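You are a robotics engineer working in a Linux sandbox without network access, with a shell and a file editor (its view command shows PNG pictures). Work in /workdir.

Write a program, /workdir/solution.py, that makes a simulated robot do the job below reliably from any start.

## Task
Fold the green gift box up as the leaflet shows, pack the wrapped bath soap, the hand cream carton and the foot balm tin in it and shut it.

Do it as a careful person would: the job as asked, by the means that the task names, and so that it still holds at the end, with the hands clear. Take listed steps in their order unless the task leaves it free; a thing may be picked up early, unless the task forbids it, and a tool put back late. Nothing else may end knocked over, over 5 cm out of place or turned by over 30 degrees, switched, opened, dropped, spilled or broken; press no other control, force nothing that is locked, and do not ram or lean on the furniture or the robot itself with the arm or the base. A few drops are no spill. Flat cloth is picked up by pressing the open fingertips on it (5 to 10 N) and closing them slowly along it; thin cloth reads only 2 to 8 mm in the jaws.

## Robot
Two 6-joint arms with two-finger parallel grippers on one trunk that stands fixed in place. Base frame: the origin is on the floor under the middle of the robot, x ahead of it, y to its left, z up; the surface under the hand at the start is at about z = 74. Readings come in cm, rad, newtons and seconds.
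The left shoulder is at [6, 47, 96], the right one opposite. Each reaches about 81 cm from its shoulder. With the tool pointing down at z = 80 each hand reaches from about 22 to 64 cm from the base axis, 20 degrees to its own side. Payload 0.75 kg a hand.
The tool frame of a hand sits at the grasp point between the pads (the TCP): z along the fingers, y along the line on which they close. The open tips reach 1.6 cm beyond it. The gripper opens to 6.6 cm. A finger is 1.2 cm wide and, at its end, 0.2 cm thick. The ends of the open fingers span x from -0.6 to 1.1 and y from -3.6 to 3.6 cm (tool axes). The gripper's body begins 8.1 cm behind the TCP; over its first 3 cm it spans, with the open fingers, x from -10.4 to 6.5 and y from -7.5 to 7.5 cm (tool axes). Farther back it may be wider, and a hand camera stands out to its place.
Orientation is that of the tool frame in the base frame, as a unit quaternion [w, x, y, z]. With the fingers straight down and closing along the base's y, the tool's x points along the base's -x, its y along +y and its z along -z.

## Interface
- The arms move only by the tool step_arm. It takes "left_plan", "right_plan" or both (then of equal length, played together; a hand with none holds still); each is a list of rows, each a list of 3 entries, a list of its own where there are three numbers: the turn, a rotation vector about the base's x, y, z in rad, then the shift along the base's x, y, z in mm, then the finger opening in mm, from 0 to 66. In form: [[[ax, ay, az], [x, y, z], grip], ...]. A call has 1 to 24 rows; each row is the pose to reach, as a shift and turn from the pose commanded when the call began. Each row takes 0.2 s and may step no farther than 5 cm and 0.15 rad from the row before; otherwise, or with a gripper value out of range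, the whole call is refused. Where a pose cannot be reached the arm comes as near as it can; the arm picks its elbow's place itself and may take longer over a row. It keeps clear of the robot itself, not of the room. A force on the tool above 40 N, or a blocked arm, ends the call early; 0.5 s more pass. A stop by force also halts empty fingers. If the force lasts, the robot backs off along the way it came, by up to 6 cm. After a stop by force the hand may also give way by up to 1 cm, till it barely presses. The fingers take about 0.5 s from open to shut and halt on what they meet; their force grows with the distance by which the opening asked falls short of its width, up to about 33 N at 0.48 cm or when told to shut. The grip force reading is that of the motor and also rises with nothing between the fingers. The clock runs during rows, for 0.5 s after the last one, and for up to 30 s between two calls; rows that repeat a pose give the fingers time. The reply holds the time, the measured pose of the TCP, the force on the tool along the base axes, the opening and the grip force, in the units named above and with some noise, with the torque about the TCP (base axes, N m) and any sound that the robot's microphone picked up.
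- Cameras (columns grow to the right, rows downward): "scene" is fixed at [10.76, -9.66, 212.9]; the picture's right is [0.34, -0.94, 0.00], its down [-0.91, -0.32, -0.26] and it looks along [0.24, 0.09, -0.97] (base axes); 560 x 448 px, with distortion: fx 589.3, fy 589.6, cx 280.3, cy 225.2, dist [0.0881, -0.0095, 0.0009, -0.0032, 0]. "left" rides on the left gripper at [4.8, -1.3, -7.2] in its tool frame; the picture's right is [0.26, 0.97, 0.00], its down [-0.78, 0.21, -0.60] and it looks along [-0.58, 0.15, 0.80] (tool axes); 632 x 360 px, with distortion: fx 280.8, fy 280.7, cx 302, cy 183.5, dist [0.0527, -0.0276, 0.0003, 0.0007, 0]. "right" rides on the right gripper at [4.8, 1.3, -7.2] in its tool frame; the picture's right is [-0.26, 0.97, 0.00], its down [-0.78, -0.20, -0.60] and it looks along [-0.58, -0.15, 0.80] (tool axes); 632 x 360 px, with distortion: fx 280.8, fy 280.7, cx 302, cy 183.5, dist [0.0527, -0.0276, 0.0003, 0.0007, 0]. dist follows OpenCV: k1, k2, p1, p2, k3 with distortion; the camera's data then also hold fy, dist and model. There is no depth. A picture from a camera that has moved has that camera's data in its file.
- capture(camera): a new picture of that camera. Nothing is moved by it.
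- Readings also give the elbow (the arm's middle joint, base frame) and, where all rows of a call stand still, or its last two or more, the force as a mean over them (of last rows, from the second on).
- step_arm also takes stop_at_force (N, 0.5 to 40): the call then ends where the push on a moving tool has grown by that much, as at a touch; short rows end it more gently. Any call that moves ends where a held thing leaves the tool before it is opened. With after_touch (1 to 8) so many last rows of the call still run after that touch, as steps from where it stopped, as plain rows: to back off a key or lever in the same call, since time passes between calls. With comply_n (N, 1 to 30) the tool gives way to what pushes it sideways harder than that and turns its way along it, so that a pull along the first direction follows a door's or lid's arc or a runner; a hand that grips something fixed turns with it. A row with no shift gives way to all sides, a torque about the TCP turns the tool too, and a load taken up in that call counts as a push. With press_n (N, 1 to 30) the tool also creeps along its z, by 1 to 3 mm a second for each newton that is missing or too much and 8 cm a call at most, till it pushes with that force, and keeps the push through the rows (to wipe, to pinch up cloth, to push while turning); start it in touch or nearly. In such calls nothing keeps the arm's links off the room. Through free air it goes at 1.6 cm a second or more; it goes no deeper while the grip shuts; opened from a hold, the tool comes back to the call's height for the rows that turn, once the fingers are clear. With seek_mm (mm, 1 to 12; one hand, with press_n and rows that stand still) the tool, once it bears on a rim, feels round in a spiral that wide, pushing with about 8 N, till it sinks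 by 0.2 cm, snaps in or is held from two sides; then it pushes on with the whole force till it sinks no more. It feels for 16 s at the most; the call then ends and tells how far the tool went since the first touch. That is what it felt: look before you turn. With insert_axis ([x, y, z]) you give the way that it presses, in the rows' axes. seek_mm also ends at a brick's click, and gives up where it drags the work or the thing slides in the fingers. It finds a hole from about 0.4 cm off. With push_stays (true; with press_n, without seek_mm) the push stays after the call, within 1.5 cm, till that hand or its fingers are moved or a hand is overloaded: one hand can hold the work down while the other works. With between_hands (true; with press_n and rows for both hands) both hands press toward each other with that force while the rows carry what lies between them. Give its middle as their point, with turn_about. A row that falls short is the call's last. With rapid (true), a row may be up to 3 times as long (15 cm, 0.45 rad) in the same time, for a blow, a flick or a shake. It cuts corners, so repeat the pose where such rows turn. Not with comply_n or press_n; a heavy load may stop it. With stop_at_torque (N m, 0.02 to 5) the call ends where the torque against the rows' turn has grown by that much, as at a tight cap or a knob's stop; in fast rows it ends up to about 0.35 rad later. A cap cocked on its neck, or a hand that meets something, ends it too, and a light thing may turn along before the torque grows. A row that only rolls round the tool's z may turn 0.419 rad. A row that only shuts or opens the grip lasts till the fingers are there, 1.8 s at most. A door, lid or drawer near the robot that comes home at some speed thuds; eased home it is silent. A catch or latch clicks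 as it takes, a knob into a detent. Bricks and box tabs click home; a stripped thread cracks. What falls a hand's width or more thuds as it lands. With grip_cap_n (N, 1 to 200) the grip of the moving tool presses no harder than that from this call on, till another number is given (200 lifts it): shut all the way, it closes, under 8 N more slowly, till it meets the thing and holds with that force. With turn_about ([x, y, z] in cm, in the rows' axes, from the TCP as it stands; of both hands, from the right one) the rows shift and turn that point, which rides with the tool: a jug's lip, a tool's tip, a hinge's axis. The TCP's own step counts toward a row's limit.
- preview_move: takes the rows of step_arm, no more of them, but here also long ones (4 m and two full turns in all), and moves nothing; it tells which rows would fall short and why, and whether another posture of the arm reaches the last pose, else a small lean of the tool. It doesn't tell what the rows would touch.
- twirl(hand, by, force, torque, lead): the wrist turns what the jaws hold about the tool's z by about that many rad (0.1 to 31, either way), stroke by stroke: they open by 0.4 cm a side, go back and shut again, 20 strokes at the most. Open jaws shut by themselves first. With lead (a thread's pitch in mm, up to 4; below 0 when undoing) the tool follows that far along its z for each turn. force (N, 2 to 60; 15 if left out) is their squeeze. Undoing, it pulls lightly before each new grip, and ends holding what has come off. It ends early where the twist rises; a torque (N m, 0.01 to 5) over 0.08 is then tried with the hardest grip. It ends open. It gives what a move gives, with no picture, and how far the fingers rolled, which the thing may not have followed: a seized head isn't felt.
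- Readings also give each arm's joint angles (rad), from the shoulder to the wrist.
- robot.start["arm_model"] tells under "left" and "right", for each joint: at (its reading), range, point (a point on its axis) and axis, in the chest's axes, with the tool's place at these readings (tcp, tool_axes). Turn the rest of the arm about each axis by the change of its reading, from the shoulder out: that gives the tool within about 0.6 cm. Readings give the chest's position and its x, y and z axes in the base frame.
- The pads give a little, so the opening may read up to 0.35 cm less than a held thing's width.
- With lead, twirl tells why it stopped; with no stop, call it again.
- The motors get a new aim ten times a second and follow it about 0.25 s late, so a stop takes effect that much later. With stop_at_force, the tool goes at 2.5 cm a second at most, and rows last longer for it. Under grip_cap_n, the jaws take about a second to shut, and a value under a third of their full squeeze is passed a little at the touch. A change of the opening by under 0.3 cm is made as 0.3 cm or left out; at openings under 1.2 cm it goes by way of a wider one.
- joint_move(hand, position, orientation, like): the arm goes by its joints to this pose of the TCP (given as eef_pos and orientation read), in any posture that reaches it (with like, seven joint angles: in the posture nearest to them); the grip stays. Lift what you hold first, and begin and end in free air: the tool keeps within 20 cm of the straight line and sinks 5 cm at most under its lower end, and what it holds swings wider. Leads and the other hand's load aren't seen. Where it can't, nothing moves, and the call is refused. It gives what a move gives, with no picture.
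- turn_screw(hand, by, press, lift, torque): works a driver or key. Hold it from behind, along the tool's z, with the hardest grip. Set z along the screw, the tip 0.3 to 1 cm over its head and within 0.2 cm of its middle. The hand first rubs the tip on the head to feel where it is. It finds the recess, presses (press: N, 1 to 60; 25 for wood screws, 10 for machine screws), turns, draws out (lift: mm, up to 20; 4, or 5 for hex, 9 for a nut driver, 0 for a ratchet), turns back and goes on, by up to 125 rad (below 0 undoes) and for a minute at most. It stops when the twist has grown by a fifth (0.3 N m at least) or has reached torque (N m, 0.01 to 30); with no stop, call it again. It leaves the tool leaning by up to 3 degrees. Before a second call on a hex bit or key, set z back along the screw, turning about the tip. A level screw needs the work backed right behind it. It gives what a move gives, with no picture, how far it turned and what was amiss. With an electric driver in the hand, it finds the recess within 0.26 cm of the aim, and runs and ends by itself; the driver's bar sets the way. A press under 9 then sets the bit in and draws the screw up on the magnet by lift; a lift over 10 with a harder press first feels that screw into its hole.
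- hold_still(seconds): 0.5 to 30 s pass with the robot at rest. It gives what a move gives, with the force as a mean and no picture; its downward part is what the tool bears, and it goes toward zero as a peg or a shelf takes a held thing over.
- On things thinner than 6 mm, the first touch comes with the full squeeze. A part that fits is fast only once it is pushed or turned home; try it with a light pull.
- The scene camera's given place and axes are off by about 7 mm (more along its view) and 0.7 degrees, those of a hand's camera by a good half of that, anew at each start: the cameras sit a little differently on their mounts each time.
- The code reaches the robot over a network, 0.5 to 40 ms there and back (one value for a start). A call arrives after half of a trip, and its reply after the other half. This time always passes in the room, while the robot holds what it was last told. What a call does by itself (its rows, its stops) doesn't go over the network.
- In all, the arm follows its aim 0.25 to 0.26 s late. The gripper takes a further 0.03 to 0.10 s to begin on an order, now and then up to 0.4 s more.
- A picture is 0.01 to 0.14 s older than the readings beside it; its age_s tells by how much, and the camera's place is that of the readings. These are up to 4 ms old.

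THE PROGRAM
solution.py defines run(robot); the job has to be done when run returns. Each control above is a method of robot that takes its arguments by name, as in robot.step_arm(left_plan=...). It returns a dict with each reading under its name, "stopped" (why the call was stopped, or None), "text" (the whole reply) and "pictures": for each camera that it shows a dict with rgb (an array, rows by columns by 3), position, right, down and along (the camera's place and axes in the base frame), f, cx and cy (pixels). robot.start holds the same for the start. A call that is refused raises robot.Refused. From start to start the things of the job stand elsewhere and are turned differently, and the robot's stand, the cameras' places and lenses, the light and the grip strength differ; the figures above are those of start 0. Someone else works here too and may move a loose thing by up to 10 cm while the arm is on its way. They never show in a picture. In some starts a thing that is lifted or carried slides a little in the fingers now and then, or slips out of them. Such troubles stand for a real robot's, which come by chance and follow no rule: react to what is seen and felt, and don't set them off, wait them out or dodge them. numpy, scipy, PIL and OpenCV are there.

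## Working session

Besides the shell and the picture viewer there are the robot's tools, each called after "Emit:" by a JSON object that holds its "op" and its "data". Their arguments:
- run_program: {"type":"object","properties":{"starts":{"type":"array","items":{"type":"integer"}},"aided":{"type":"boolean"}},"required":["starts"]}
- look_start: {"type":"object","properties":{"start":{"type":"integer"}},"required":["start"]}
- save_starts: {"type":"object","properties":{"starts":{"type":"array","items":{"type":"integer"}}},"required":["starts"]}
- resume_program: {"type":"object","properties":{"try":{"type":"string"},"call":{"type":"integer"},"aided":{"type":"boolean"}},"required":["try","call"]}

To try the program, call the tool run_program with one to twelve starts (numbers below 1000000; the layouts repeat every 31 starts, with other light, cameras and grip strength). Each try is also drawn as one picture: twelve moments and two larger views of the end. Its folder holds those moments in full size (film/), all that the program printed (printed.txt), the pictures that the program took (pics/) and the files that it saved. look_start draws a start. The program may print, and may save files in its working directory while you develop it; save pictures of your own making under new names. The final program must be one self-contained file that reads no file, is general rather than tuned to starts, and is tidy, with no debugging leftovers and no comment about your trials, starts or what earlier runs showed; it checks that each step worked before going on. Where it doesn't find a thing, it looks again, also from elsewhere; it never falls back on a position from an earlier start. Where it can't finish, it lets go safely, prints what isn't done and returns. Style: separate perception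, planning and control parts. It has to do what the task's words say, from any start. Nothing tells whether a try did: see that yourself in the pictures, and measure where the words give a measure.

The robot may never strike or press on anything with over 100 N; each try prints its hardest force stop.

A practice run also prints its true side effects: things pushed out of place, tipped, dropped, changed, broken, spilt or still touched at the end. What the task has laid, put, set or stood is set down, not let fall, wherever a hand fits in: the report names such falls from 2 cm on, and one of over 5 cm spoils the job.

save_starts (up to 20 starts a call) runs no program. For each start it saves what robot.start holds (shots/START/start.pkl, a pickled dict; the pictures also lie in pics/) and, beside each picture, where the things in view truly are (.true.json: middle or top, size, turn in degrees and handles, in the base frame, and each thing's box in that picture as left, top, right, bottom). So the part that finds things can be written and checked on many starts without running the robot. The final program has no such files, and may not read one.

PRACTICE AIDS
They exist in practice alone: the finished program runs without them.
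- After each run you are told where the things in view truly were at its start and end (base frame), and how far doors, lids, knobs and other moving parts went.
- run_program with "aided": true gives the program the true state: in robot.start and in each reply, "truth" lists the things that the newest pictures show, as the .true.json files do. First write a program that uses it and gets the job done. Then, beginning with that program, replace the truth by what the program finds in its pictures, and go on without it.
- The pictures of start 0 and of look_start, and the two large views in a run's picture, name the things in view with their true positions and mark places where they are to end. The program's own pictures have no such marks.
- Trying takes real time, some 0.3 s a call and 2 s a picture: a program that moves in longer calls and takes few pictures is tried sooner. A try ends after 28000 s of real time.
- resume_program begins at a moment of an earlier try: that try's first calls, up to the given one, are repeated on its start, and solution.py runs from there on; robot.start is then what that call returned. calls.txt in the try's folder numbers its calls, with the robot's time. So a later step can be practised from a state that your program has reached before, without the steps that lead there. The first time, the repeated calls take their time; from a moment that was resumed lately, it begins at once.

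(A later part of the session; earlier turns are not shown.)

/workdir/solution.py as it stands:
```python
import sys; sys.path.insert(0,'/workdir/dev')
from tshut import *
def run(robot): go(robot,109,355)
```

```bash
cd /workdir && ls src dev && wc -l src/*.py && cat src/g_job.py
```

```text
dev:
__pycache__
aided.py
build.py
ctl.py
feas.py
feas2.py
goods.py
gtest.py
gv.py
lg.sh
lib.py
model.py
ov.py
prog.py
replay.py
rs.sh
sh.sh
skills.py
solution_v0.py
st.py
sub.py
tshut.py
ttest.py
v2.py
view.py
vis.py
wrap.py

src:
a_head.py
b_model.py
c_see.py
d_plan.py
e_control.py
f_skills.py
g_job.py
    94 src/a_head.py
   275 src/b_model.py
   456 src/c_see.py
   536 src/d_plan.py
   196 src/e_control.py
   299 src/f_skills.py
   431 src/g_job.py
  2287 total
# ---------------------------------------------------------------- the job

Crease = namedtuple('Crease', 'least aim peak limit')
CREASES = {'side': Crease(79.5, 85, 139, 140), 'wing': Crease(87, 90, 156, 168), 'flap': Crease(64, 73, 130, 150)}
EARS = ('right back ear', 'left back ear', 'right front ear', 'left front ear')
EAR_LEAST = (87, 87, 83, 83)
FRONT_HINGES = {'front wall': (0, 100), 'wall top': (0, 110), 'inner wall': (0, 115)}
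LID_HINGES = {'back wall': (0, 100), 'lid': (-5, 100)}
LATCHED = {'front wall': 90, 'wall top': 86, 'inner wall': 94, 'left side': 89, 'right side': 89,
           'left front ear': 90, 'right front ear': 90}
SHUT = {'back wall': 89, 'lid': 92, 'lid flap': 87, 'left lid wing': 90, 'right lid wing': 90}
TABS = 2
WALL_TOP = (0, -8.35, 5.6)
FRONT_WORK = [(Front,), (Seat,), (Pin, 'left', (0, 3, CARD))]
RAISING_WORK = [(LidLift,), (LidPush,), (Pin, 'right', (0, 0, CARD))]
SHUTTING_WORK = [(LidPush,), (Tuck,)]


def ear_work(name):
    return [(Ear, name), (Pin, 'left', (0, 8, CARD)) if 'front' in name else (Pin, 'right', (0, -8, CARD))]


class Job(Worker):
    """The steps of the job.  Each starts from what it finds, so it can be tried again."""

    def survey(self, pictures):
        """Find the leaflet, the table and the blank, roughly."""
        room = self.room
        for again in (False, True):
            room.leaflet = None
            views = [self.view(camera, None if again else pictures[camera]) for camera in ('scene', *HANDS)]
            room.leaflet = find_leaflet(views) or Leaflet(300, 0, 0)
            for view in views:
                view.hide(room.leaflet)
            found = search_box(views, Box(40, 10), range(-180, 180, 5))
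            room.box, wrong = track_box(views[:1], found, {}, 2)
            room.table = Tabletop(views[0])
            if wrong < 0.1:
                return
            self.park(*HANDS)
        raise Trouble('the flat box is nowhere to be seen')

    def calibrate(self):
        """Measure the arms' and cameras' errors against the flat blank, and note where all things are."""
        room, shots = self.room, []
        self.look(drift=2)
        for hand in HANDS:
            self.park(OTHER[hand])
            for way in lookouts(room, hand, self.box.at(0, 2 - 6 * MIRROR[hand])):
                self.travel(hand, way, hold=2)
                picture = self.hands.capture(hand)
                shots.append((hand, self.hands[hand].q, picture))
        self.park('right')
        if self.look(drift=2) > 1.2:
            raise Setback('the box has been moved')
        picture = self.hands.capture('scene')
        room.box, room.offsets = self.eyes.calibrate(shots, self.view('scene', picture), self.box, room.leaflet)
        for hand in HANDS:
            self.hands[hand].correct(room.offsets[hand], np.zeros(6))
        views = [self.eyes.scene_view(picture)]
        views += [self.eyes.hand_view(hand, picture, q + room.offsets[hand], 66) for hand, q, picture in shots]
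        room.leaflet = find_leaflet(views[:1] + views[1::3]) or room.leaflet
        for view in views:
            view.hide(room.leaflet)
        views.append(self.view('right'))
        room.table = Tabletop(*views)
        self.seek_goods(self.spot_goods(views[:1] + views[:0:-1], GOOD_SIZES))

    def bend(self, name, later):
        """Work a panel's crease till the panel stays up by itself."""
        crease, plan, hardest = CREASES[name.split()[-1]], None, 0
        peak, hinges = crease.peak, {name: (-3, 125), **{ear: (-27, 7) for ear in EARS if PANELS[ear].parent == name}}
        for stroke in itertools.count():
            if self.box.angles[name] >= crease.least - max(hardest - 1, 0):
                return
            if stroke == 14:
                raise Trouble(f'the {name} does not stay up')
            if plan is None or self.room.rate(plan) < 0.3:
                self.make_ready([[(Bend, name)], *later])
                plan = self.choose(Bend.options(self.box, name))
                self.park(OTHER[plan.hand])
                plan = self.approach(plan, lambda plan: plan.keys[0], hinges)
            reached = self.bend_once(plan, peak, (-2.5, -2, -3.2)[stroke % 3])
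            self.look(plan.hand, hinges=hinges, drift=1.5)
            plan = plan.again(self.box)
            hardest += reached >= crease.limit
            if reached >= peak:
                peak = min(peak + 1.3 * max(crease.aim - self.box.angles[name], 0), crease.limit)

    def bend_once(self, plan, peak, level):
        """One stroke on a crease, towards `peak` if the panel stands high enough; returns the angle aimed at."""
        hands, hand, arm = self.hands, plan.hand, self.hands[plan.hand]
        rest, width, tilt = max(self.box.angles[plan.name], 0), plan.width, plan.TILT
        first = level if rest < 10 else -1.
        edge = width * cos(rest) + CARD / 2 * sin(rest)
        spot = plan.crease - min(6.1 - edge, 0.8 * width) * plan.out
        hands.go(hand, plan.way(spot + 6 * UP, first, 66), hold=0)
        aim = spot
        for _ in range(3):
            tip = hands.touch(hand, plan.way(aim, first, 66), grip_cap_n=15)
            astray = (tip - spot) @ plan.out
            if astray > -0.25:
                break
            aim = aim - astray * plan.out
        if abs(tip[2] - spot[2]) > 0.9:
            raise Setback(f'the finger did not come down beside the {plan.name}')
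        gap = 10 * ((plan.crease - tip) @ plan.out + edge)
        hands.go(hand, plan.way(tip, first, 66, -22 * UP),
                 *[plan.way(tip, first, g, opening=max(g, gap)) for g in (*np.arange(62, gap - 8, -4.), gap - 9)],
                 hold=3, force_rate=8)

        tip, back = arm.at(fingertip(-plan.sign, arm.gap)), arm.gap / 10 + 0.08 - edge
        height, ways = width * sin(rest), []
        for angle in np.linspace(first, tilt, 14)[1:]:
            slope = np.degrees(np.arcsin(np.clip((height + back * sin(angle)) / width, -1, sin(max(62, rest)))))
            gap = 10 * (back * cos(angle) + width * cos(slope) + CARD / 2 * sin(slope))
            ways.append(plan.way(tip, angle, gap - np.interp(slope, [25, 45, 62], [12, 8, 0]), opening=gap))
        aimed = tilt + slope
        if slope > 52:
            aimed = min(peak, tilt + 90 + 30 * (back > 0.62 * width))
            reach = back * cos(tilt) + width * cos(aimed - tilt)
            if aimed > tilt + 90:
                reach = back * sin(180 - aimed) / sin(180 - aimed + tilt)
            last = 10 * (reach + CARD / 2)
            ways += [plan.way(tip, tilt, g) for g in (*np.arange(gap - 3.5, last + 3, -3.5), last)]
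        hands.go(hand, *ways, hold=8, grip_cap_n=15 if rest < 46 else 25)

        gaps, tip = np.linspace(min(arm.gap + 4, 65), 66, 8), arm.at(fingertip(-plan.sign, arm.gap))
        hands.go(hand, *[plan.way(tip, angle, g, -12 * UP)
                         for g, angle in zip(gaps, np.interp(range(8), [0, 3, 7], [tilt, tilt - 8, 5]))],
                 Way(force=ZERO), plan.way(tip + UP, 5, 66), plan.way(tip + 8 * UP, 0, 66), force_rate=7)
        return aimed

    def fold_ear(self, name, later, least):
        hinges, peak = {name: (-30, 125)}, Ear.PEAK
        for _ in range(4):
            if self.box.angles[name] >= least:
                return
            self.make_ready([ear_work(name), *later])
            plan = self.choose(Ear.options(self.box, name))
            self.unpin(plan.hand)
            flat = self.box.angles['front wall' if 'back' in name else 'back wall'] < 15
            self.pin(plan, [(0, -y * plan.corner[1], CARD) for y in (11.5, 4, 1)] if flat else [WALL_TOP])
            plan = self.approach(plan.again(self.box),
                                 lambda plan: plan.way(self.box.angles[name], 30).shifted(6 * UP), hinges)
            rest = self.box.angles[name]
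            side = PANELS[name].parent
            splay = (self.box.on(side, PANELS[name].crease + 2 * PANELS[side].outward)
                     - self.box.folded({side: 90}).on(side, PANELS[name].crease + 2 * PANELS[side].outward))
            self.pinch(plan.hand, plan.way(rest, 30).shifted(splay * FLAT))
            self.hands.go(plan.hand, *[plan.way(angle, 0) for angle in (*np.arange(rest, peak, 6.3), peak)], hold=10)
            self.hands.go(plan.hand, *[plan.way(angle, 0) for angle in np.linspace(peak, 90, 12)],
                          Way(gap=30), plan.way(90, 50).shifted(6 * UP))
            self.look(plan.hand, hinges={**hinges, side: (self.box.angles[side], self.box.angles[side] + 1)})
            peak = Ear.PEAK + 5
        raise Trouble(f'the {name} does not stay in')

    def fold_front(self, later):
        if self.hands.clicks < TABS:
            self.latch_front(self.bring_front_over(later))
        self.room.box, self.loose = self.box.folded(LATCHED), {}
        self.look('right')

    def bring_front_over(self, later):
        """Leaves the right hand pinching the front wall and the inner wall; returns its plan."""
        self.make_ready([FRONT_WORK, *later])
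        plan = self.choose(Front.options(self.box))
        self.unpin('right')
        self.pin(plan, [(0, y, CARD) for y in (2, 3.5, 5, 11.5)])
        for _ in range(5):
            plan = self.approach(plan.again(self.box), lambda plan: plan.keys[0], FRONT_HINGES)
            if sum(self.box.angles[name] for name in FRONT_HINGES) > 42:
                self.roll_front(plan)
                return plan
            self.crease_front(plan)
        raise Trouble('the front wall does not come up')

    def crease_front(self, plan):
        """Lift the inner wall by its edge, take it, and bend the three creases by it."""
        hands, arm = self.hands, self.hands['right']
        hands.go('right', plan.way(-22, 4, 20, 66), hold=0)
        low = hands.touch('right', plan.way(-20.6, 0, 20, 66))[2] - TABLE
        hands.go('right', plan.way(-19.55, low, 20, 66, (8, 2)), speed=0.4, force_rate=2)
        ways = []
        for angle in (*np.arange(2, 26, 2.5), *range(27, 59, 3)):
            y, z = -14.3 - 5.3 * cos(angle), 5.3 * sin(angle)
            ways.append(plan.way(y, z + low, 20, 66, 9 * unit([-8.65 - y, 0.7 * z])))
        hands.go('right', *ways, hold=5)
        hands.go('right', Way(force=ZERO), plan.way(-21, 3 + low, 20, 66), plan.way(-21.5, 1.5 + low, 42, 45),
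                 plan.way(-20.5, 0.2 + low, 42, 45))
        hands.settle('right')
        hands.go('right', plan.way(-18.6, 0.25 + low, 42, 45), plan.way(-17.1, 3 + low, 42, 45, (2, -4)), speed=0.6)
        hands.go('right', *[plan.way(-17.1, 3.2 + low, 42, gap, opening=gap + 2) for gap in (36, 27, 18, 9, 0)],
                 hold=3, grip_cap_n=200)

        def holding(wall, bent, *push):
            spot = self.box.to_local(self.box.folded({'front wall': wall, 'wall top': bent / 2, 'inner wall': bent / 2})
                                     .on('inner wall', (0, -18.23, 0)))
            return plan.way(spot[1], spot[2] + low, np.clip(90 - wall - bent, -20, 42), 0, push)

        if arm.gap > 1.2:
            keys = [(15, 30, 2, -3), (8, 60, 6, 2), (3, 90, 8, 3), (0, 100, 10, 3)]
            hands.go('right', *[holding(*key) for key in between(keys, 7)], hold=10)
            keys = [(0, 88, 0, 0), (25, 75, 2, -5), (55, 58, 4, -5), (55, 58, 4, -5), (25, 75, 0, 0)]
            hands.go('right', *[holding(*key) for key in between(keys, 7)])
        hands.go('right', Way(gap=40, force=ZERO), Way(arm.goal.p - 4 * arm.goal.R[:, 2]), plan.keys[0])

    def roll_front(self, plan):
        """Push the front wall up with one finger while the other brings the inner wall down, and pinch both."""
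        hands, arm = self.hands, self.hands['right']
        hands.go('right', plan.rolling(-21.5, 7, 48, 20), plan.rolling(-20.5, 2.6, 56, 20),
                 plan.rolling(-18.5, 2.1, 56, 20), *[plan.rolling(-18.5, 2.1, 56, gap) for gap in (30, 40, 50)])
        hands.settle('right')
        keys = [(-18.5, 2.1, 56, 50, 0, 0), (-15.3, 3.2, 57, 59, 1, 0), (-11.2, 3.7, 57, 60, 1, 0),
                (-9.6, 3.6, 55, 58, 1, 1), (-9.1, 3.4, 43, 53, 0, 3), (-9, 3.3, 30, 46, 0, 4),
                (-9, 3.3, 10, 41, 0, 6), (-9, 3.2, -10, 30, 2, 4), (-8.9, 2.9, 0, 12, 2, 0)]
        hands.go('right', *[plan.rolling(*key[:4], key[4:]) for key in between(keys, 6)], grip_cap_n=200)
        for tilt in (-12, 0):
            hands.go('right', plan.rolling(-8.85 + arm.gap / 20, 2.6, tilt, 0, (2, 0)), hold=3)
        if not 5 < arm.gap < 13 or arm.at(TIPS)[2] > TABLE + 4.3:
            raise Setback('the inner wall did not come down')

    def latch_front(self, plan):
        """Press on the wall top and stroke the pinched walls downward till the tabs click."""
        hands = self.hands
        self.room.box = self.box.folded(LATCHED)
        self.unpin('left')
        seat = self.choose(Seat.options(self.box))
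        hands.go('right', Way(force=-UP))
        high = hands['right'].goal
        for shift in (0, -0.4, 0.3):
            if hands.clicks >= TABS:
                break
            hands.go('right', Way(gap=0), hold=3, grip_cap_n=200)
            seat = self.approach(seat, lambda plan: plan.keys[0])
            tip = hands.touch('left', seat.way.shifted(shift * plan.back))
            hands.go('left', Way(tip, force=-25 * UP, point=seat.way.point), hold=2)
            for _ in range(2):
                if hands.clicks < TABS:
                    hands.go('right', Way(gap=0), hold=3, grip_cap_n=15)
                    hands.go('right', Way(high.p - UP, force=-20 * UP), speed=0.3, force_rate=4, hold=2)
                    hands.go('right', Way(gap=16, force=ZERO), force_rate=10, hold=3)
                    hands.go('right', high._replace(gap=16))
            hands.lift_off('left', 3 * UP)
            hands.go('left', seat.keys[0], hold=0)
        hands.go('right', Way(gap=60, force=ZERO), hold=2, grip_cap_n=200)
        hands.lift_off('right', 9 * UP)
        if hands.clicks < TABS:
            raise Setback('the tabs did not click')

    def raise_lid(self, later):
        """Crease the back wall, so that it stands up with the lid."""
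        hands, hinges = self.hands, {'back wall': (0, 95), 'lid': (0, 60)}
        for ear in EARS[:2]:
            self.fold_ear(ear, later, 85.5)
        for _ in range(3):
            self.make_ready([RAISING_WORK, *later])
            lift = self.choose(LidLift.options(self.box))
            self.unpin('left')
            self.pin(lift, [(0, 1, CARD), (0, -1, CARD), (0, -3, CARD)])
            lift = self.approach(lift.again(self.box), lambda plan: plan.way(plan.rest, 30).shifted(7 * UP), hinges)
            self.pinch('left', lift.way(lift.rest, 30), 11)
            hands.go('left', *[lift.way(angle, 0, 7) for angle in np.linspace(lift.rest, lift.TOP, 14)], hold=10)
            hands.go('left', *[lift.way(angle, 0, pull) for angle, pull in np.linspace((lift.TOP, 7), (30, 0), 8)],
                     Way(gap=35))
            hands.go('left', Way(hands['left'].goal.p - 6 * hands['left'].goal.R[:, 2]), grip_cap_n=200)
            self.room.box = self.box.folded({'back wall': 30, 'lid': 3, 'lid flap': lift.flap - 4})
            self.approach(self.choose(LidPush.options(self.box)), lambda plan: plan.keys[0], hinges)
            if self.box.on('lid', (0, 30.28, 0))[2] > TABLE + 7:
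                return self.unpin('right')
        raise Setback('the lid does not stay up')

    def pack(self, name):
        def targets():
            return [Good(name, *self.box.at(*PACKING[name])[:2], self.box.pose[2] + by) for by in (90, 270)]

        self.park('left')
        if self.packed:
            self.park('right')
            self.look(drift=2)
        self.spot_goods([self.view('scene')], [name, *self.packed])
        self.move_good(name, targets, into_box=True)
        self.packed.add(name)

    def repack(self):
        """Pack again what is seen outside the box or lying on another good."""
        for _ in range(4):
            self.park(*HANDS)
            self.look(drift=2)
            missing = self.spot_goods([self.view('scene')], PACKING)
            seen = [self.room.goods[name] for name in PACKING if name not in missing]
            amiss = [good.name for i, good in enumerate(seen)
                     if np.abs(self.box.to_local(good.ring(0))).max() > 9.8
                     or any(earlier.gap_to(good) < -0.5 for earlier in seen[:i])]
            if not amiss:
                return
            self.packed.discard(amiss[0])
            self.pack(amiss[0])
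        raise Trouble(f'the {amiss[0]} does not lie properly in the box')

    def shut(self):
        self.make_ready([SHUTTING_WORK])
        tuck = self.approach(self.choose(Tuck.options(self.box)), lambda plan: plan.keys[0], LID_HINGES)
        if self.box.angles['back wall'] + self.box.angles['lid'] < 160:
            self.tuck_flap(tuck, self.swing_lid(tuck))
            self.check_shut(80)
        self.press_lid(tuck)
        self.check_shut(84)
        self.park('right')

    def check_shut(self, least):
        """See that the lid stays down with no hand on it."""
        self.room.box = self.box.folded(SHUT)
        self.park('left')
        self.travel('right', lookouts(self.room, 'right', self.box.at(0, -4))[1])
        self.look('right', hinges={'lid': (30, 94)})
        if self.box.angles['lid'] < least:
            raise Setback('the lid has sprung open')

    def swing_lid(self, tuck):
        """While the right hand steadies the box, get the left one under the lid and bring it half way over."""
        hands = self.hands
        tip = hands.touch('right', tuck.way(-8.4, 5.6))
        hands.go('right', Way(tip, force=-15 * UP, point=TIPS))
        push = self.approach(self.choose(LidPush.options(self.box)), lambda plan: plan.keys[0], LID_HINGES)
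        wall, lid = self.box.angles['back wall'], self.box.angles['lid']
        if self.box.on('lid', (0, 30.28, 0))[2] < TABLE + 5:
            raise Setback('the lid lies too low')
        if wall + lid > 55:
            hands.go('left', *[push.straddle(50).shifted(back * push.back + up * UP)
                               for back, up in ((15, 2), (10, -1.2))], speed=2)
            hands.go('left', push.straddle(50).shifted(2.5 * push.back - 0.9 * UP), push.straddle(50, 2), speed=0.7)
        else:
            keys = [(wall, lid, 13, 2.6, 55), (50, max(lid, 10), 12, 0.2, 57), (70, max(lid, 12), 8, 0.2, 57),
                    (85, max(lid, 15), 5, 0.2, 57), (92, max(lid, 20), 4.3, 0.2, 52), (92, 50, 4.3, 0.2, 45)]
            start = push.way(*keys[0])
            hands.go('left', start.shifted(6.5 * push.back + 3.5 * UP), start, speed=2)
            hands.go('left', *[push.way(*key) for key in between(keys, 7)])
        hands.go('left', *[push.straddle(angle, 0, 3 * i) for i, angle in enumerate((50, 52, 54, 55))], hold=2)
        hands.go('right', Way(force=ZERO), tuck.way(-13, 7.5))
        lid = find_lid(self.view('right'), self.box.folded({'back wall': 90}))
        if lid is None or lid > 72:
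            raise Setback('the flap does not hang where it can be tucked in')
        self.room.box = self.box.folded({'back wall': 90, 'lid': lid})
        self.look('right')
        return push.again(self.box)

    def tuck_flap(self, tuck, push):
        """Bend the flap in with the right hand and guide it into the box, while the left one presses the lid down."""
        hands, tuck = self.hands, tuck.again(self.box)
        lid, flap = self.box.angles['lid'], self.box.angles['lid flap']
        hands.go('right', tuck.on_flap(lid, flap, 2.5), tuck.on_flap(lid, flap, 0.6))
        hands.settle('right')
        bent = min(177 - lid, 118)
        hands.go('right', *[tuck.on_flap(lid, angle, push=force)
                            for angle, force in between([(flap, 0), (bent, 3)], 10)])
        keys = between([(lid, 55, bent, 0, 9), (72, 127 - lid, 112, 2, 9), (73, 139 - lid, 110, 2, 16)], 9)
        hands.follow({'right': [tuck.on_flap(lid, flap, push=3) for lid, _, flap, _, _ in keys],
                      'left': [push.straddle(lid, forward, down) for _, lid, _, forward, down in keys]}, hold=4)
        hands.follow({'right': [Way(force=ZERO), tuck.way(-11.5, 7.5)],
                      'left': [Way(), push.straddle(143 - lid, 0, 14)]}, speed=1, force_rate=3, hold=2)
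        hands.lift_off('left', 9 * UP, 66)

    def press_lid(self, tuck):
        """Press the lid home near its front edge."""
        hands, tuck = self.hands, tuck.again(self.box)
        self.travel('right', tuck.way(-5.5, 11.5))
        hands.go('right', tuck.way(-5.5, 5.7), tuck.way(-5.5, 5.7)._replace(force=-8 * UP), speed=0.8, hold=2)
        hands.lift_off('right', 9 * UP)

    def steps(self, pictures):
        """What is to be done, in words and as calls."""
        def side_order():
            sides = ['left side', 'right side']
            return sorted(sides, key=lambda side: -self.room.rate_work([(Bend, side)], self.box.pose[None])[0])

        lid_parts = ('right lid wing', 'left lid wing', 'lid flap')
        works = ([ear_work(name) for name in EARS] + [FRONT_WORK] + [[(Bend, name)] for name in lid_parts]
                 + [RAISING_WORK, SHUTTING_WORK])
        yield 'find the box', lambda: self.survey(pictures)
        yield 'measure the box and the goods', self.calibrate
        yield 'raise the first side', lambda: self.bend(side_order()[0], [[(Bend, side_order()[1])]])
        yield 'raise the second side', lambda: [self.bend(side, works) for side in side_order()]
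        for i, name in enumerate(EARS):
            yield f'fold the {name} in', lambda name=name, i=i: self.fold_ear(name, works[i + 1:], EAR_LEAST[i])
        yield 'roll the front wall over the ears', lambda: self.fold_front(works[5:])
        for i, name in enumerate(lid_parts):
            yield f'fold the {name}', lambda name=name, i=i: self.bend(name, works[6 + i:])
        yield 'raise the back wall and the lid', lambda: self.raise_lid(works[9:])
        for name in PACKING:
            yield f'pack the {name}', lambda name=name: self.pack(name)
        yield 'see that the goods are in the box', self.repack
        yield 'shut the lid', self.shut

    def persist(self, step):
        """Do a step, drawing back and looking anew after each setback."""
        self.loose, self.room.cramped = {}, []
        for tries in range(8):
            try:
                if tries:
                    self.recover()
                if tries and self.room.goods:
                    self.look(hinges=self.loose, drift=2)
                return step()
            except Setback as setback:
                if tries == 7:
                    raise
                print(f'Trying again: {setback}.')
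                if isinstance(setback, Cramped):
                    self.room.cramped.append(self.box.pose)


def between(keys, count):
    """`count` steps from each row of numbers to the next."""
    return np.vstack([np.linspace(a, b, count + 1)[1:] for a, b in zip(keys, keys[1:])])


def run(robot):
    job = Job(robot)
    steps = list(job.steps(robot.start['pictures']))
    for i, (_, step) in enumerate(steps):
        try:
            job.persist(step)
        except Trouble as trouble:
            print(f'Stopped: {trouble}. Not done: ' + '; '.join(words for words, _ in steps[i:]) + '.')
            try:
                job.recover()
            except Trouble as further:
                print(f'The hands could not be drawn back: {further}.')
            return
    print('The box is folded, packed and shut.')
```

```bash
cd /workdir && cat dev/tshut.py dev/wrap.py dev/rs.sh dev/sh.sh dev/sub.py
```

```text
from wrap import *
def hook(job):
    H=job.hands; f0=H.follow; S=H.robot
    def follow(plans,**kw):
        f0(plans,**kw); fr=sys._getframe(1); names=[]
        while fr and len(names)<3: names.append((fr.f_code.co_name,fr.f_lineno)); fr=fr.f_back
        n=[x[0] for x in names]
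        if 'tuck_flap' in n[:2] and 'settle' not in n:
            H.capture('scene'); b=job.box; r,l=H['right'],H['left']
            print([round(S.truth[k]['now']) for k in('back wall','lid','lid flap')],S.tbox().pose,'r',b.to_local(r.at(TIPS))[1:],b.to_local(r.goal.p+r.goal.R@TIPS)[1:],np.round(S.last['right_wrist_force'])[1:],'l',b.to_local(l.at(TIPS))[1:],np.round(S.last['left_wrist_force'])[1:])
    H.follow=follow
    try: job.shut()
    except Setback as e: print('SETBACK',e)
def go(robot,run,start): main(robot,resume=(run,17,start),hook=hook)
"""dev wrapper: logging, truth comparison, checkpoints"""
import sys,pickle,glob,time,traceback,re; sys.path.insert(0,'/workdir/dev')
import numpy as np, prog, model
from prog import *
np.set_printoptions(precision=1,suppress=True,linewidth=220)
def ab(k): return ''.join(w[0] for w in k.split())
NAMES={'soap':'wrapped bath soap','carton':'hand cream carton','tin':'foot balm tin'}
class Spy:
    def __init__(s,robot): s.r=robot; s.start=robot.start; s.Refused=robot.Refused; s.n=0; s.truth={}; s.note(robot.start); s.pics=[]; s.job=None; s.verbose=False
    def note(s,r):
        for t in r.get('truth',[]) or []: s.truth[t['name'].replace('green gift box ','')]=dict(t,n=s.n)
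    def __getattr__(s,tool):
        def f(**kw):
            r=getattr(s.r,tool)(**kw); s.n+=1; s.note(r)
            if tool!='capture': s.last=r
            ex=[l for l in r['text'].split('\n') if not l.startswith(('t:','left_','right_','chest','left joints','right joints','stops so')) and l.strip()]
            ex=[e for e in ex if 'held thing left' not in e]
            if ex and tool!='capture': print(f'    !{s.n}',[e[:110] for e in ex])
            if tool=='capture':
                c=kw['camera']; J=s.job
                p=dict(r['pictures'][c]); s.pics.append(dict(n=s.n,cam=c,pic=p,truth=dict(s.truth),tag='',state=pickle.dumps((J.eyes,J.room,J.hands.arms))))
            return r
        return f
    def tbox(s):
        if 'green gift box' not in s.truth: return None
        b=model.true_box(s.truth); return Box(*b.c[:2],np.degrees(b.a),{k:v for k,v in b.ang.items() if k!='floor'})
    def angles(s): return ' '.join(f"{ab(k)}={t['now']:.0f}" for k,t in sorted(s.truth.items()) if 'now' in t and abs(t['now'])>1.5)
class Dev(Job):
    def look(self,*hands,hinges=None,drift=0.8):
        S=self.hands.robot; t0=time.process_time()
        try: return super().look(*hands,hinges=hinges,drift=drift)
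        finally:
            T=S.tbox(); b=self.box; who=sys._getframe(1).f_code.co_name
            for e in S.pics[-1-len(hands):]: e['tag']=who; e['box']=b; e['hinges']=hinges; e['drift']=drift
            o=f'  #{S.n} {who} {"".join(h[0] for h in hands)} {b.pose}'
            if T: o+=f' e{b.pose-T.pose} '+' '.join(f'{ab(k)}={b.angles[k]:.0f}/{T.angles[k]:.0f}' for k in hinges or {})
            else: o+=' '+' '.join(f'{ab(k)}={b.angles[k]:.0f}' for k in hinges or {})
            for h in hands:
                a=self.hands[h]; p,R=forward(h,a.q+a.offsets); p2,R2=a.pose(); o+=f' trim{p2-p}{np.degrees(norm(to_rotvec(R2@R.T))):.1f}'
            print(o+f' w{prog.WRONG[-1]:.3f}')
    def spot_goods(self,views,names,near=None):
        m=super().spot_goods(views,names,near); S=self.hands.robot; o=''
        for n in names:
            if n in m: o+=f' {n}:-'; continue
            g=self.room.goods[n]; t=S.truth.get(NAMES[n]); o+=f' {n}{g.pose}'
            if t: d=g.pose-np.r_[t['centre'][:2],t['yaw']]; d[2]=wrap(d[2],180)*(n!='tin'); o+=f"e{d} z{t['centre'][2]} t{t['tilt']}"
        if names: print(f'  #{S.n} goods'+o)
        return m
    def move_box(self,plan,poses):
        print('  move',type(plan).__name__,plan.style,poses[0],'->',poses[-1]); return super().move_box(plan,poses)
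    def choose(self,plans,beside=None):
        p=super().choose(plans,beside)
        if sys._getframe(1).f_code.co_name not in('<listcomp>','make_ready'): print('  plan',type(p).__name__,p.style,round(float(self.room.rate(p)),1),round(float(apart(p.balls(),beside.balls()).min()),1) if beside else '')
        return p
    def peek(self,tag,cam='scene'):
        S=self.hands.robot; self.hands.capture(cam); S.pics[-1]['tag']=tag; T=S.tbox(); o=f'    #{S.n} {tag} '+S.angles()
        if T:
            o+=f' {T.pose}'
            for h in HANDS:
                a=self.hands[h]
                if not self.parked(h): o+=f" {h[0]}{T.to_local(a.at(TIPS))} g{a.gap:.0f}/{a.squeeze:.0f} F{np.array(S.last[h+'_wrist_force']).round().astype(int)}"
        print(o)
ERR=[]
_bear=Hands.take_bearings
def bear(s,hand):
    a=s[hand]; e=a.pose()[0]-a.goal.p; ERR.append(e)
    if norm(e)>1.2: print('    bearings',hand,e)
    _bear(s,hand)
Hands.take_bearings=bear
prog.WRONG=[0]
_tb=prog.track_box
def tb(*a):
    r=_tb(*a); prog.WRONG.append(r[1]); return r
prog.track_box=tb
def main(robot,resume=None,stop=None,cls=Dev,hook=None,quiet=False):
    S=Spy(robot); marks={}; first=0
    if resume:
        d=sorted(glob.glob(f'/workdir/runs/{resume[0]:03d}_*'))
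        d=[x for x in d if len(resume)<3 or x.endswith(f'start{resume[2]}')][0]
        marks=pickle.load(open(d+'/marks.pkl','rb')); first=resume[1]
        if first>20:
            e=[e for e in pickle.load(open(d+'/log2.pkl','rb')) if e['n']==first][0]; S.n=first; first=max(k for k,v in marks.items() if v[0]<=S.n)
            st=pickle.loads(e['state']); st[1].box=e.get('box',st[1].box); blob=pickle.dumps((*st,e['truth'],pickle.loads(marks[first][1])[4]))
        else: S.n,blob=marks[first]
        marks={k:v for k,v in marks.items() if k<=first}
        job=cls.__new__(cls); job.hands=Hands.__new__(Hands); job.hands.robot=S; job.hands.clicks=2*(first>8)
        job.eyes,job.room,job.hands.arms,truth,extra=pickle.loads(blob); job.__dict__.update(extra); S.truth={**truth,**S.truth}
    else: job=cls(S)
    S.job=job; t0=time.time()
    for k,v in dict(loose={},packed=set()).items(): job.__dict__.setdefault(k,v)
    job.room.__dict__.setdefault('cramped',[])
    import builtins; P=builtins.print; logf=open('log.txt','w')
    if quiet: builtins.print=lambda *a,**k:P(*a,**{**k,'file':logf,'flush':True})
    try:
        if hook: return hook(job)
        for i,(words,step) in enumerate(list(job.steps(robot.start.get('pictures')))):
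            if i<first: continue
            marks[i]=(S.n,pickle.dumps((job.eyes,job.room,job.hands.arms,S.truth,{k:v for k,v in job.__dict__.items() if k not in('eyes','room','hands')})))
            if stop is not None and i>=stop: break
            print(f'== {i} #{S.n} {words} [{time.time()-t0:.0f}s] {S.angles()}')
            job.persist(step)
            if i==1: print('  offsets',*[np.degrees(job.room.offsets[h]) for h in HANDS],'leaflet',job.room.leaflet.pose,'box e',job.box.pose-S.tbox().pose if S.tbox() else '')
        else: print('DONE',end=' ')
    except Exception as e:
        print('FAILED',repr(e)); 
        if not isinstance(e,Trouble): print(traceback.format_exc()[-1500:])
    finally:
        if ERR: print('travel err',np.percentile(norm(np.array(ERR)),[50,90,100]),np.mean(ERR,0))
        print(f'#{S.n} [{time.time()-t0:.0f}s]',S.angles()); pickle.dump(marks,open('marks.pkl','wb'))
        for e in S.pics: e['pic']['rgb']=cv2.imencode('.png',np.asarray(e['pic']['rgb']))[1]
        pickle.dump(S.pics,open('log2.pkl','wb'))
        if quiet:
            builtins.print=P; logf.close(); L=open('log.txt').read().split('\n'); step=''
            for l in L:
                if l.startswith('=='): step=l.split()[1]
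                if l.startswith(('Trying','FAILED')): print(step,l[:110])
            print(L[-2])
class Trace(Dev):
    """prints state after each go() made from the named functions"""
    who=('bend_once',); cam=None
    def install(self):
        H=self.hands; f0=H.follow; S=H.robot; me=self
        def follow(plans,**kw):
            f0(plans,**kw)
            fr=sys._getframe(1); names=[]
            while fr and len(names)<4: names.append((fr.f_code.co_name,fr.f_lineno)); fr=fr.f_back
            hit=[n for n in names[:2] if n[0] in me.who]
            if hit and 'settle' not in [n[0] for n in names] and 'travel' not in [n[0] for n in names]:
                h=list(plans)[0]; a=H[h]; H.capture(me.cam or h); S.pics[-1]['tag']=f'{hit[0][0]}:{hit[0][1]}'
                b=me.box; np.set_printoptions(precision=2)
                print(f"      #{S.n} L{hit[0][1]} {h[0]} +{b.to_local(a.at(fingertip(1,a.gap)))} -{b.to_local(a.at(fingertip(-1,a.gap)))} g{a.gap:.0f}/{a.goal.gap:.0f}/{a.squeeze:.0f} F{np.array(S.last[h+'_wrist_force']).round().astype(int)} T{S.tbox().pose} "+' '.join(f"{ab(k)}={S.truth[k]['now']:.0f}" for k in me.show)); np.set_printoptions(precision=1)
        H.follow=follow
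#!/bin/bash
printf "import sys; sys.path.insert(0,'/workdir/dev')\nfrom $1 import *\ndef run(robot): go(robot,$2,$3)\n" > /workdir/solution.py
#!/bin/bash
d=$(ls -d /workdir/runs/$(printf %03d $1)_*start$2)
awk 'index($0,"== 17")==1{p=1} p' $d/log.txt | grep -v "plan \| goods " | sed -e 's/ trim\[[^]]*\][0-9.]*//g' -e 's/ *\[ */[/g' -e 's/  */ /g' -e 's/fw=.. iw=.. //' -e 's/lfe=.. //' -e 's/ls=.. //' -e 's/rfe=.. //' -e 's/rs=.. wt=..//' -e 's/[lr]be=.. //g' | cut -c1-170
def sub(p,*pairs):
    p='/workdir/src/'+p+'.py'; s=open(p).read()
    for a,b in pairs:
        assert s.count(a)==1,(p,a,s.count(a)); s=s.replace(a,b)
    open(p,'w').write(s)
def cut(p,a,b,new):
    p='/workdir/src/'+p+'.py'; s=open(p).read(); assert s.count(a)==1,(a,s.count(a)); i=s.index(a); j=s.index(b,i+1)
    open(p,'w').write(s[:i]+new+s[j:])
```

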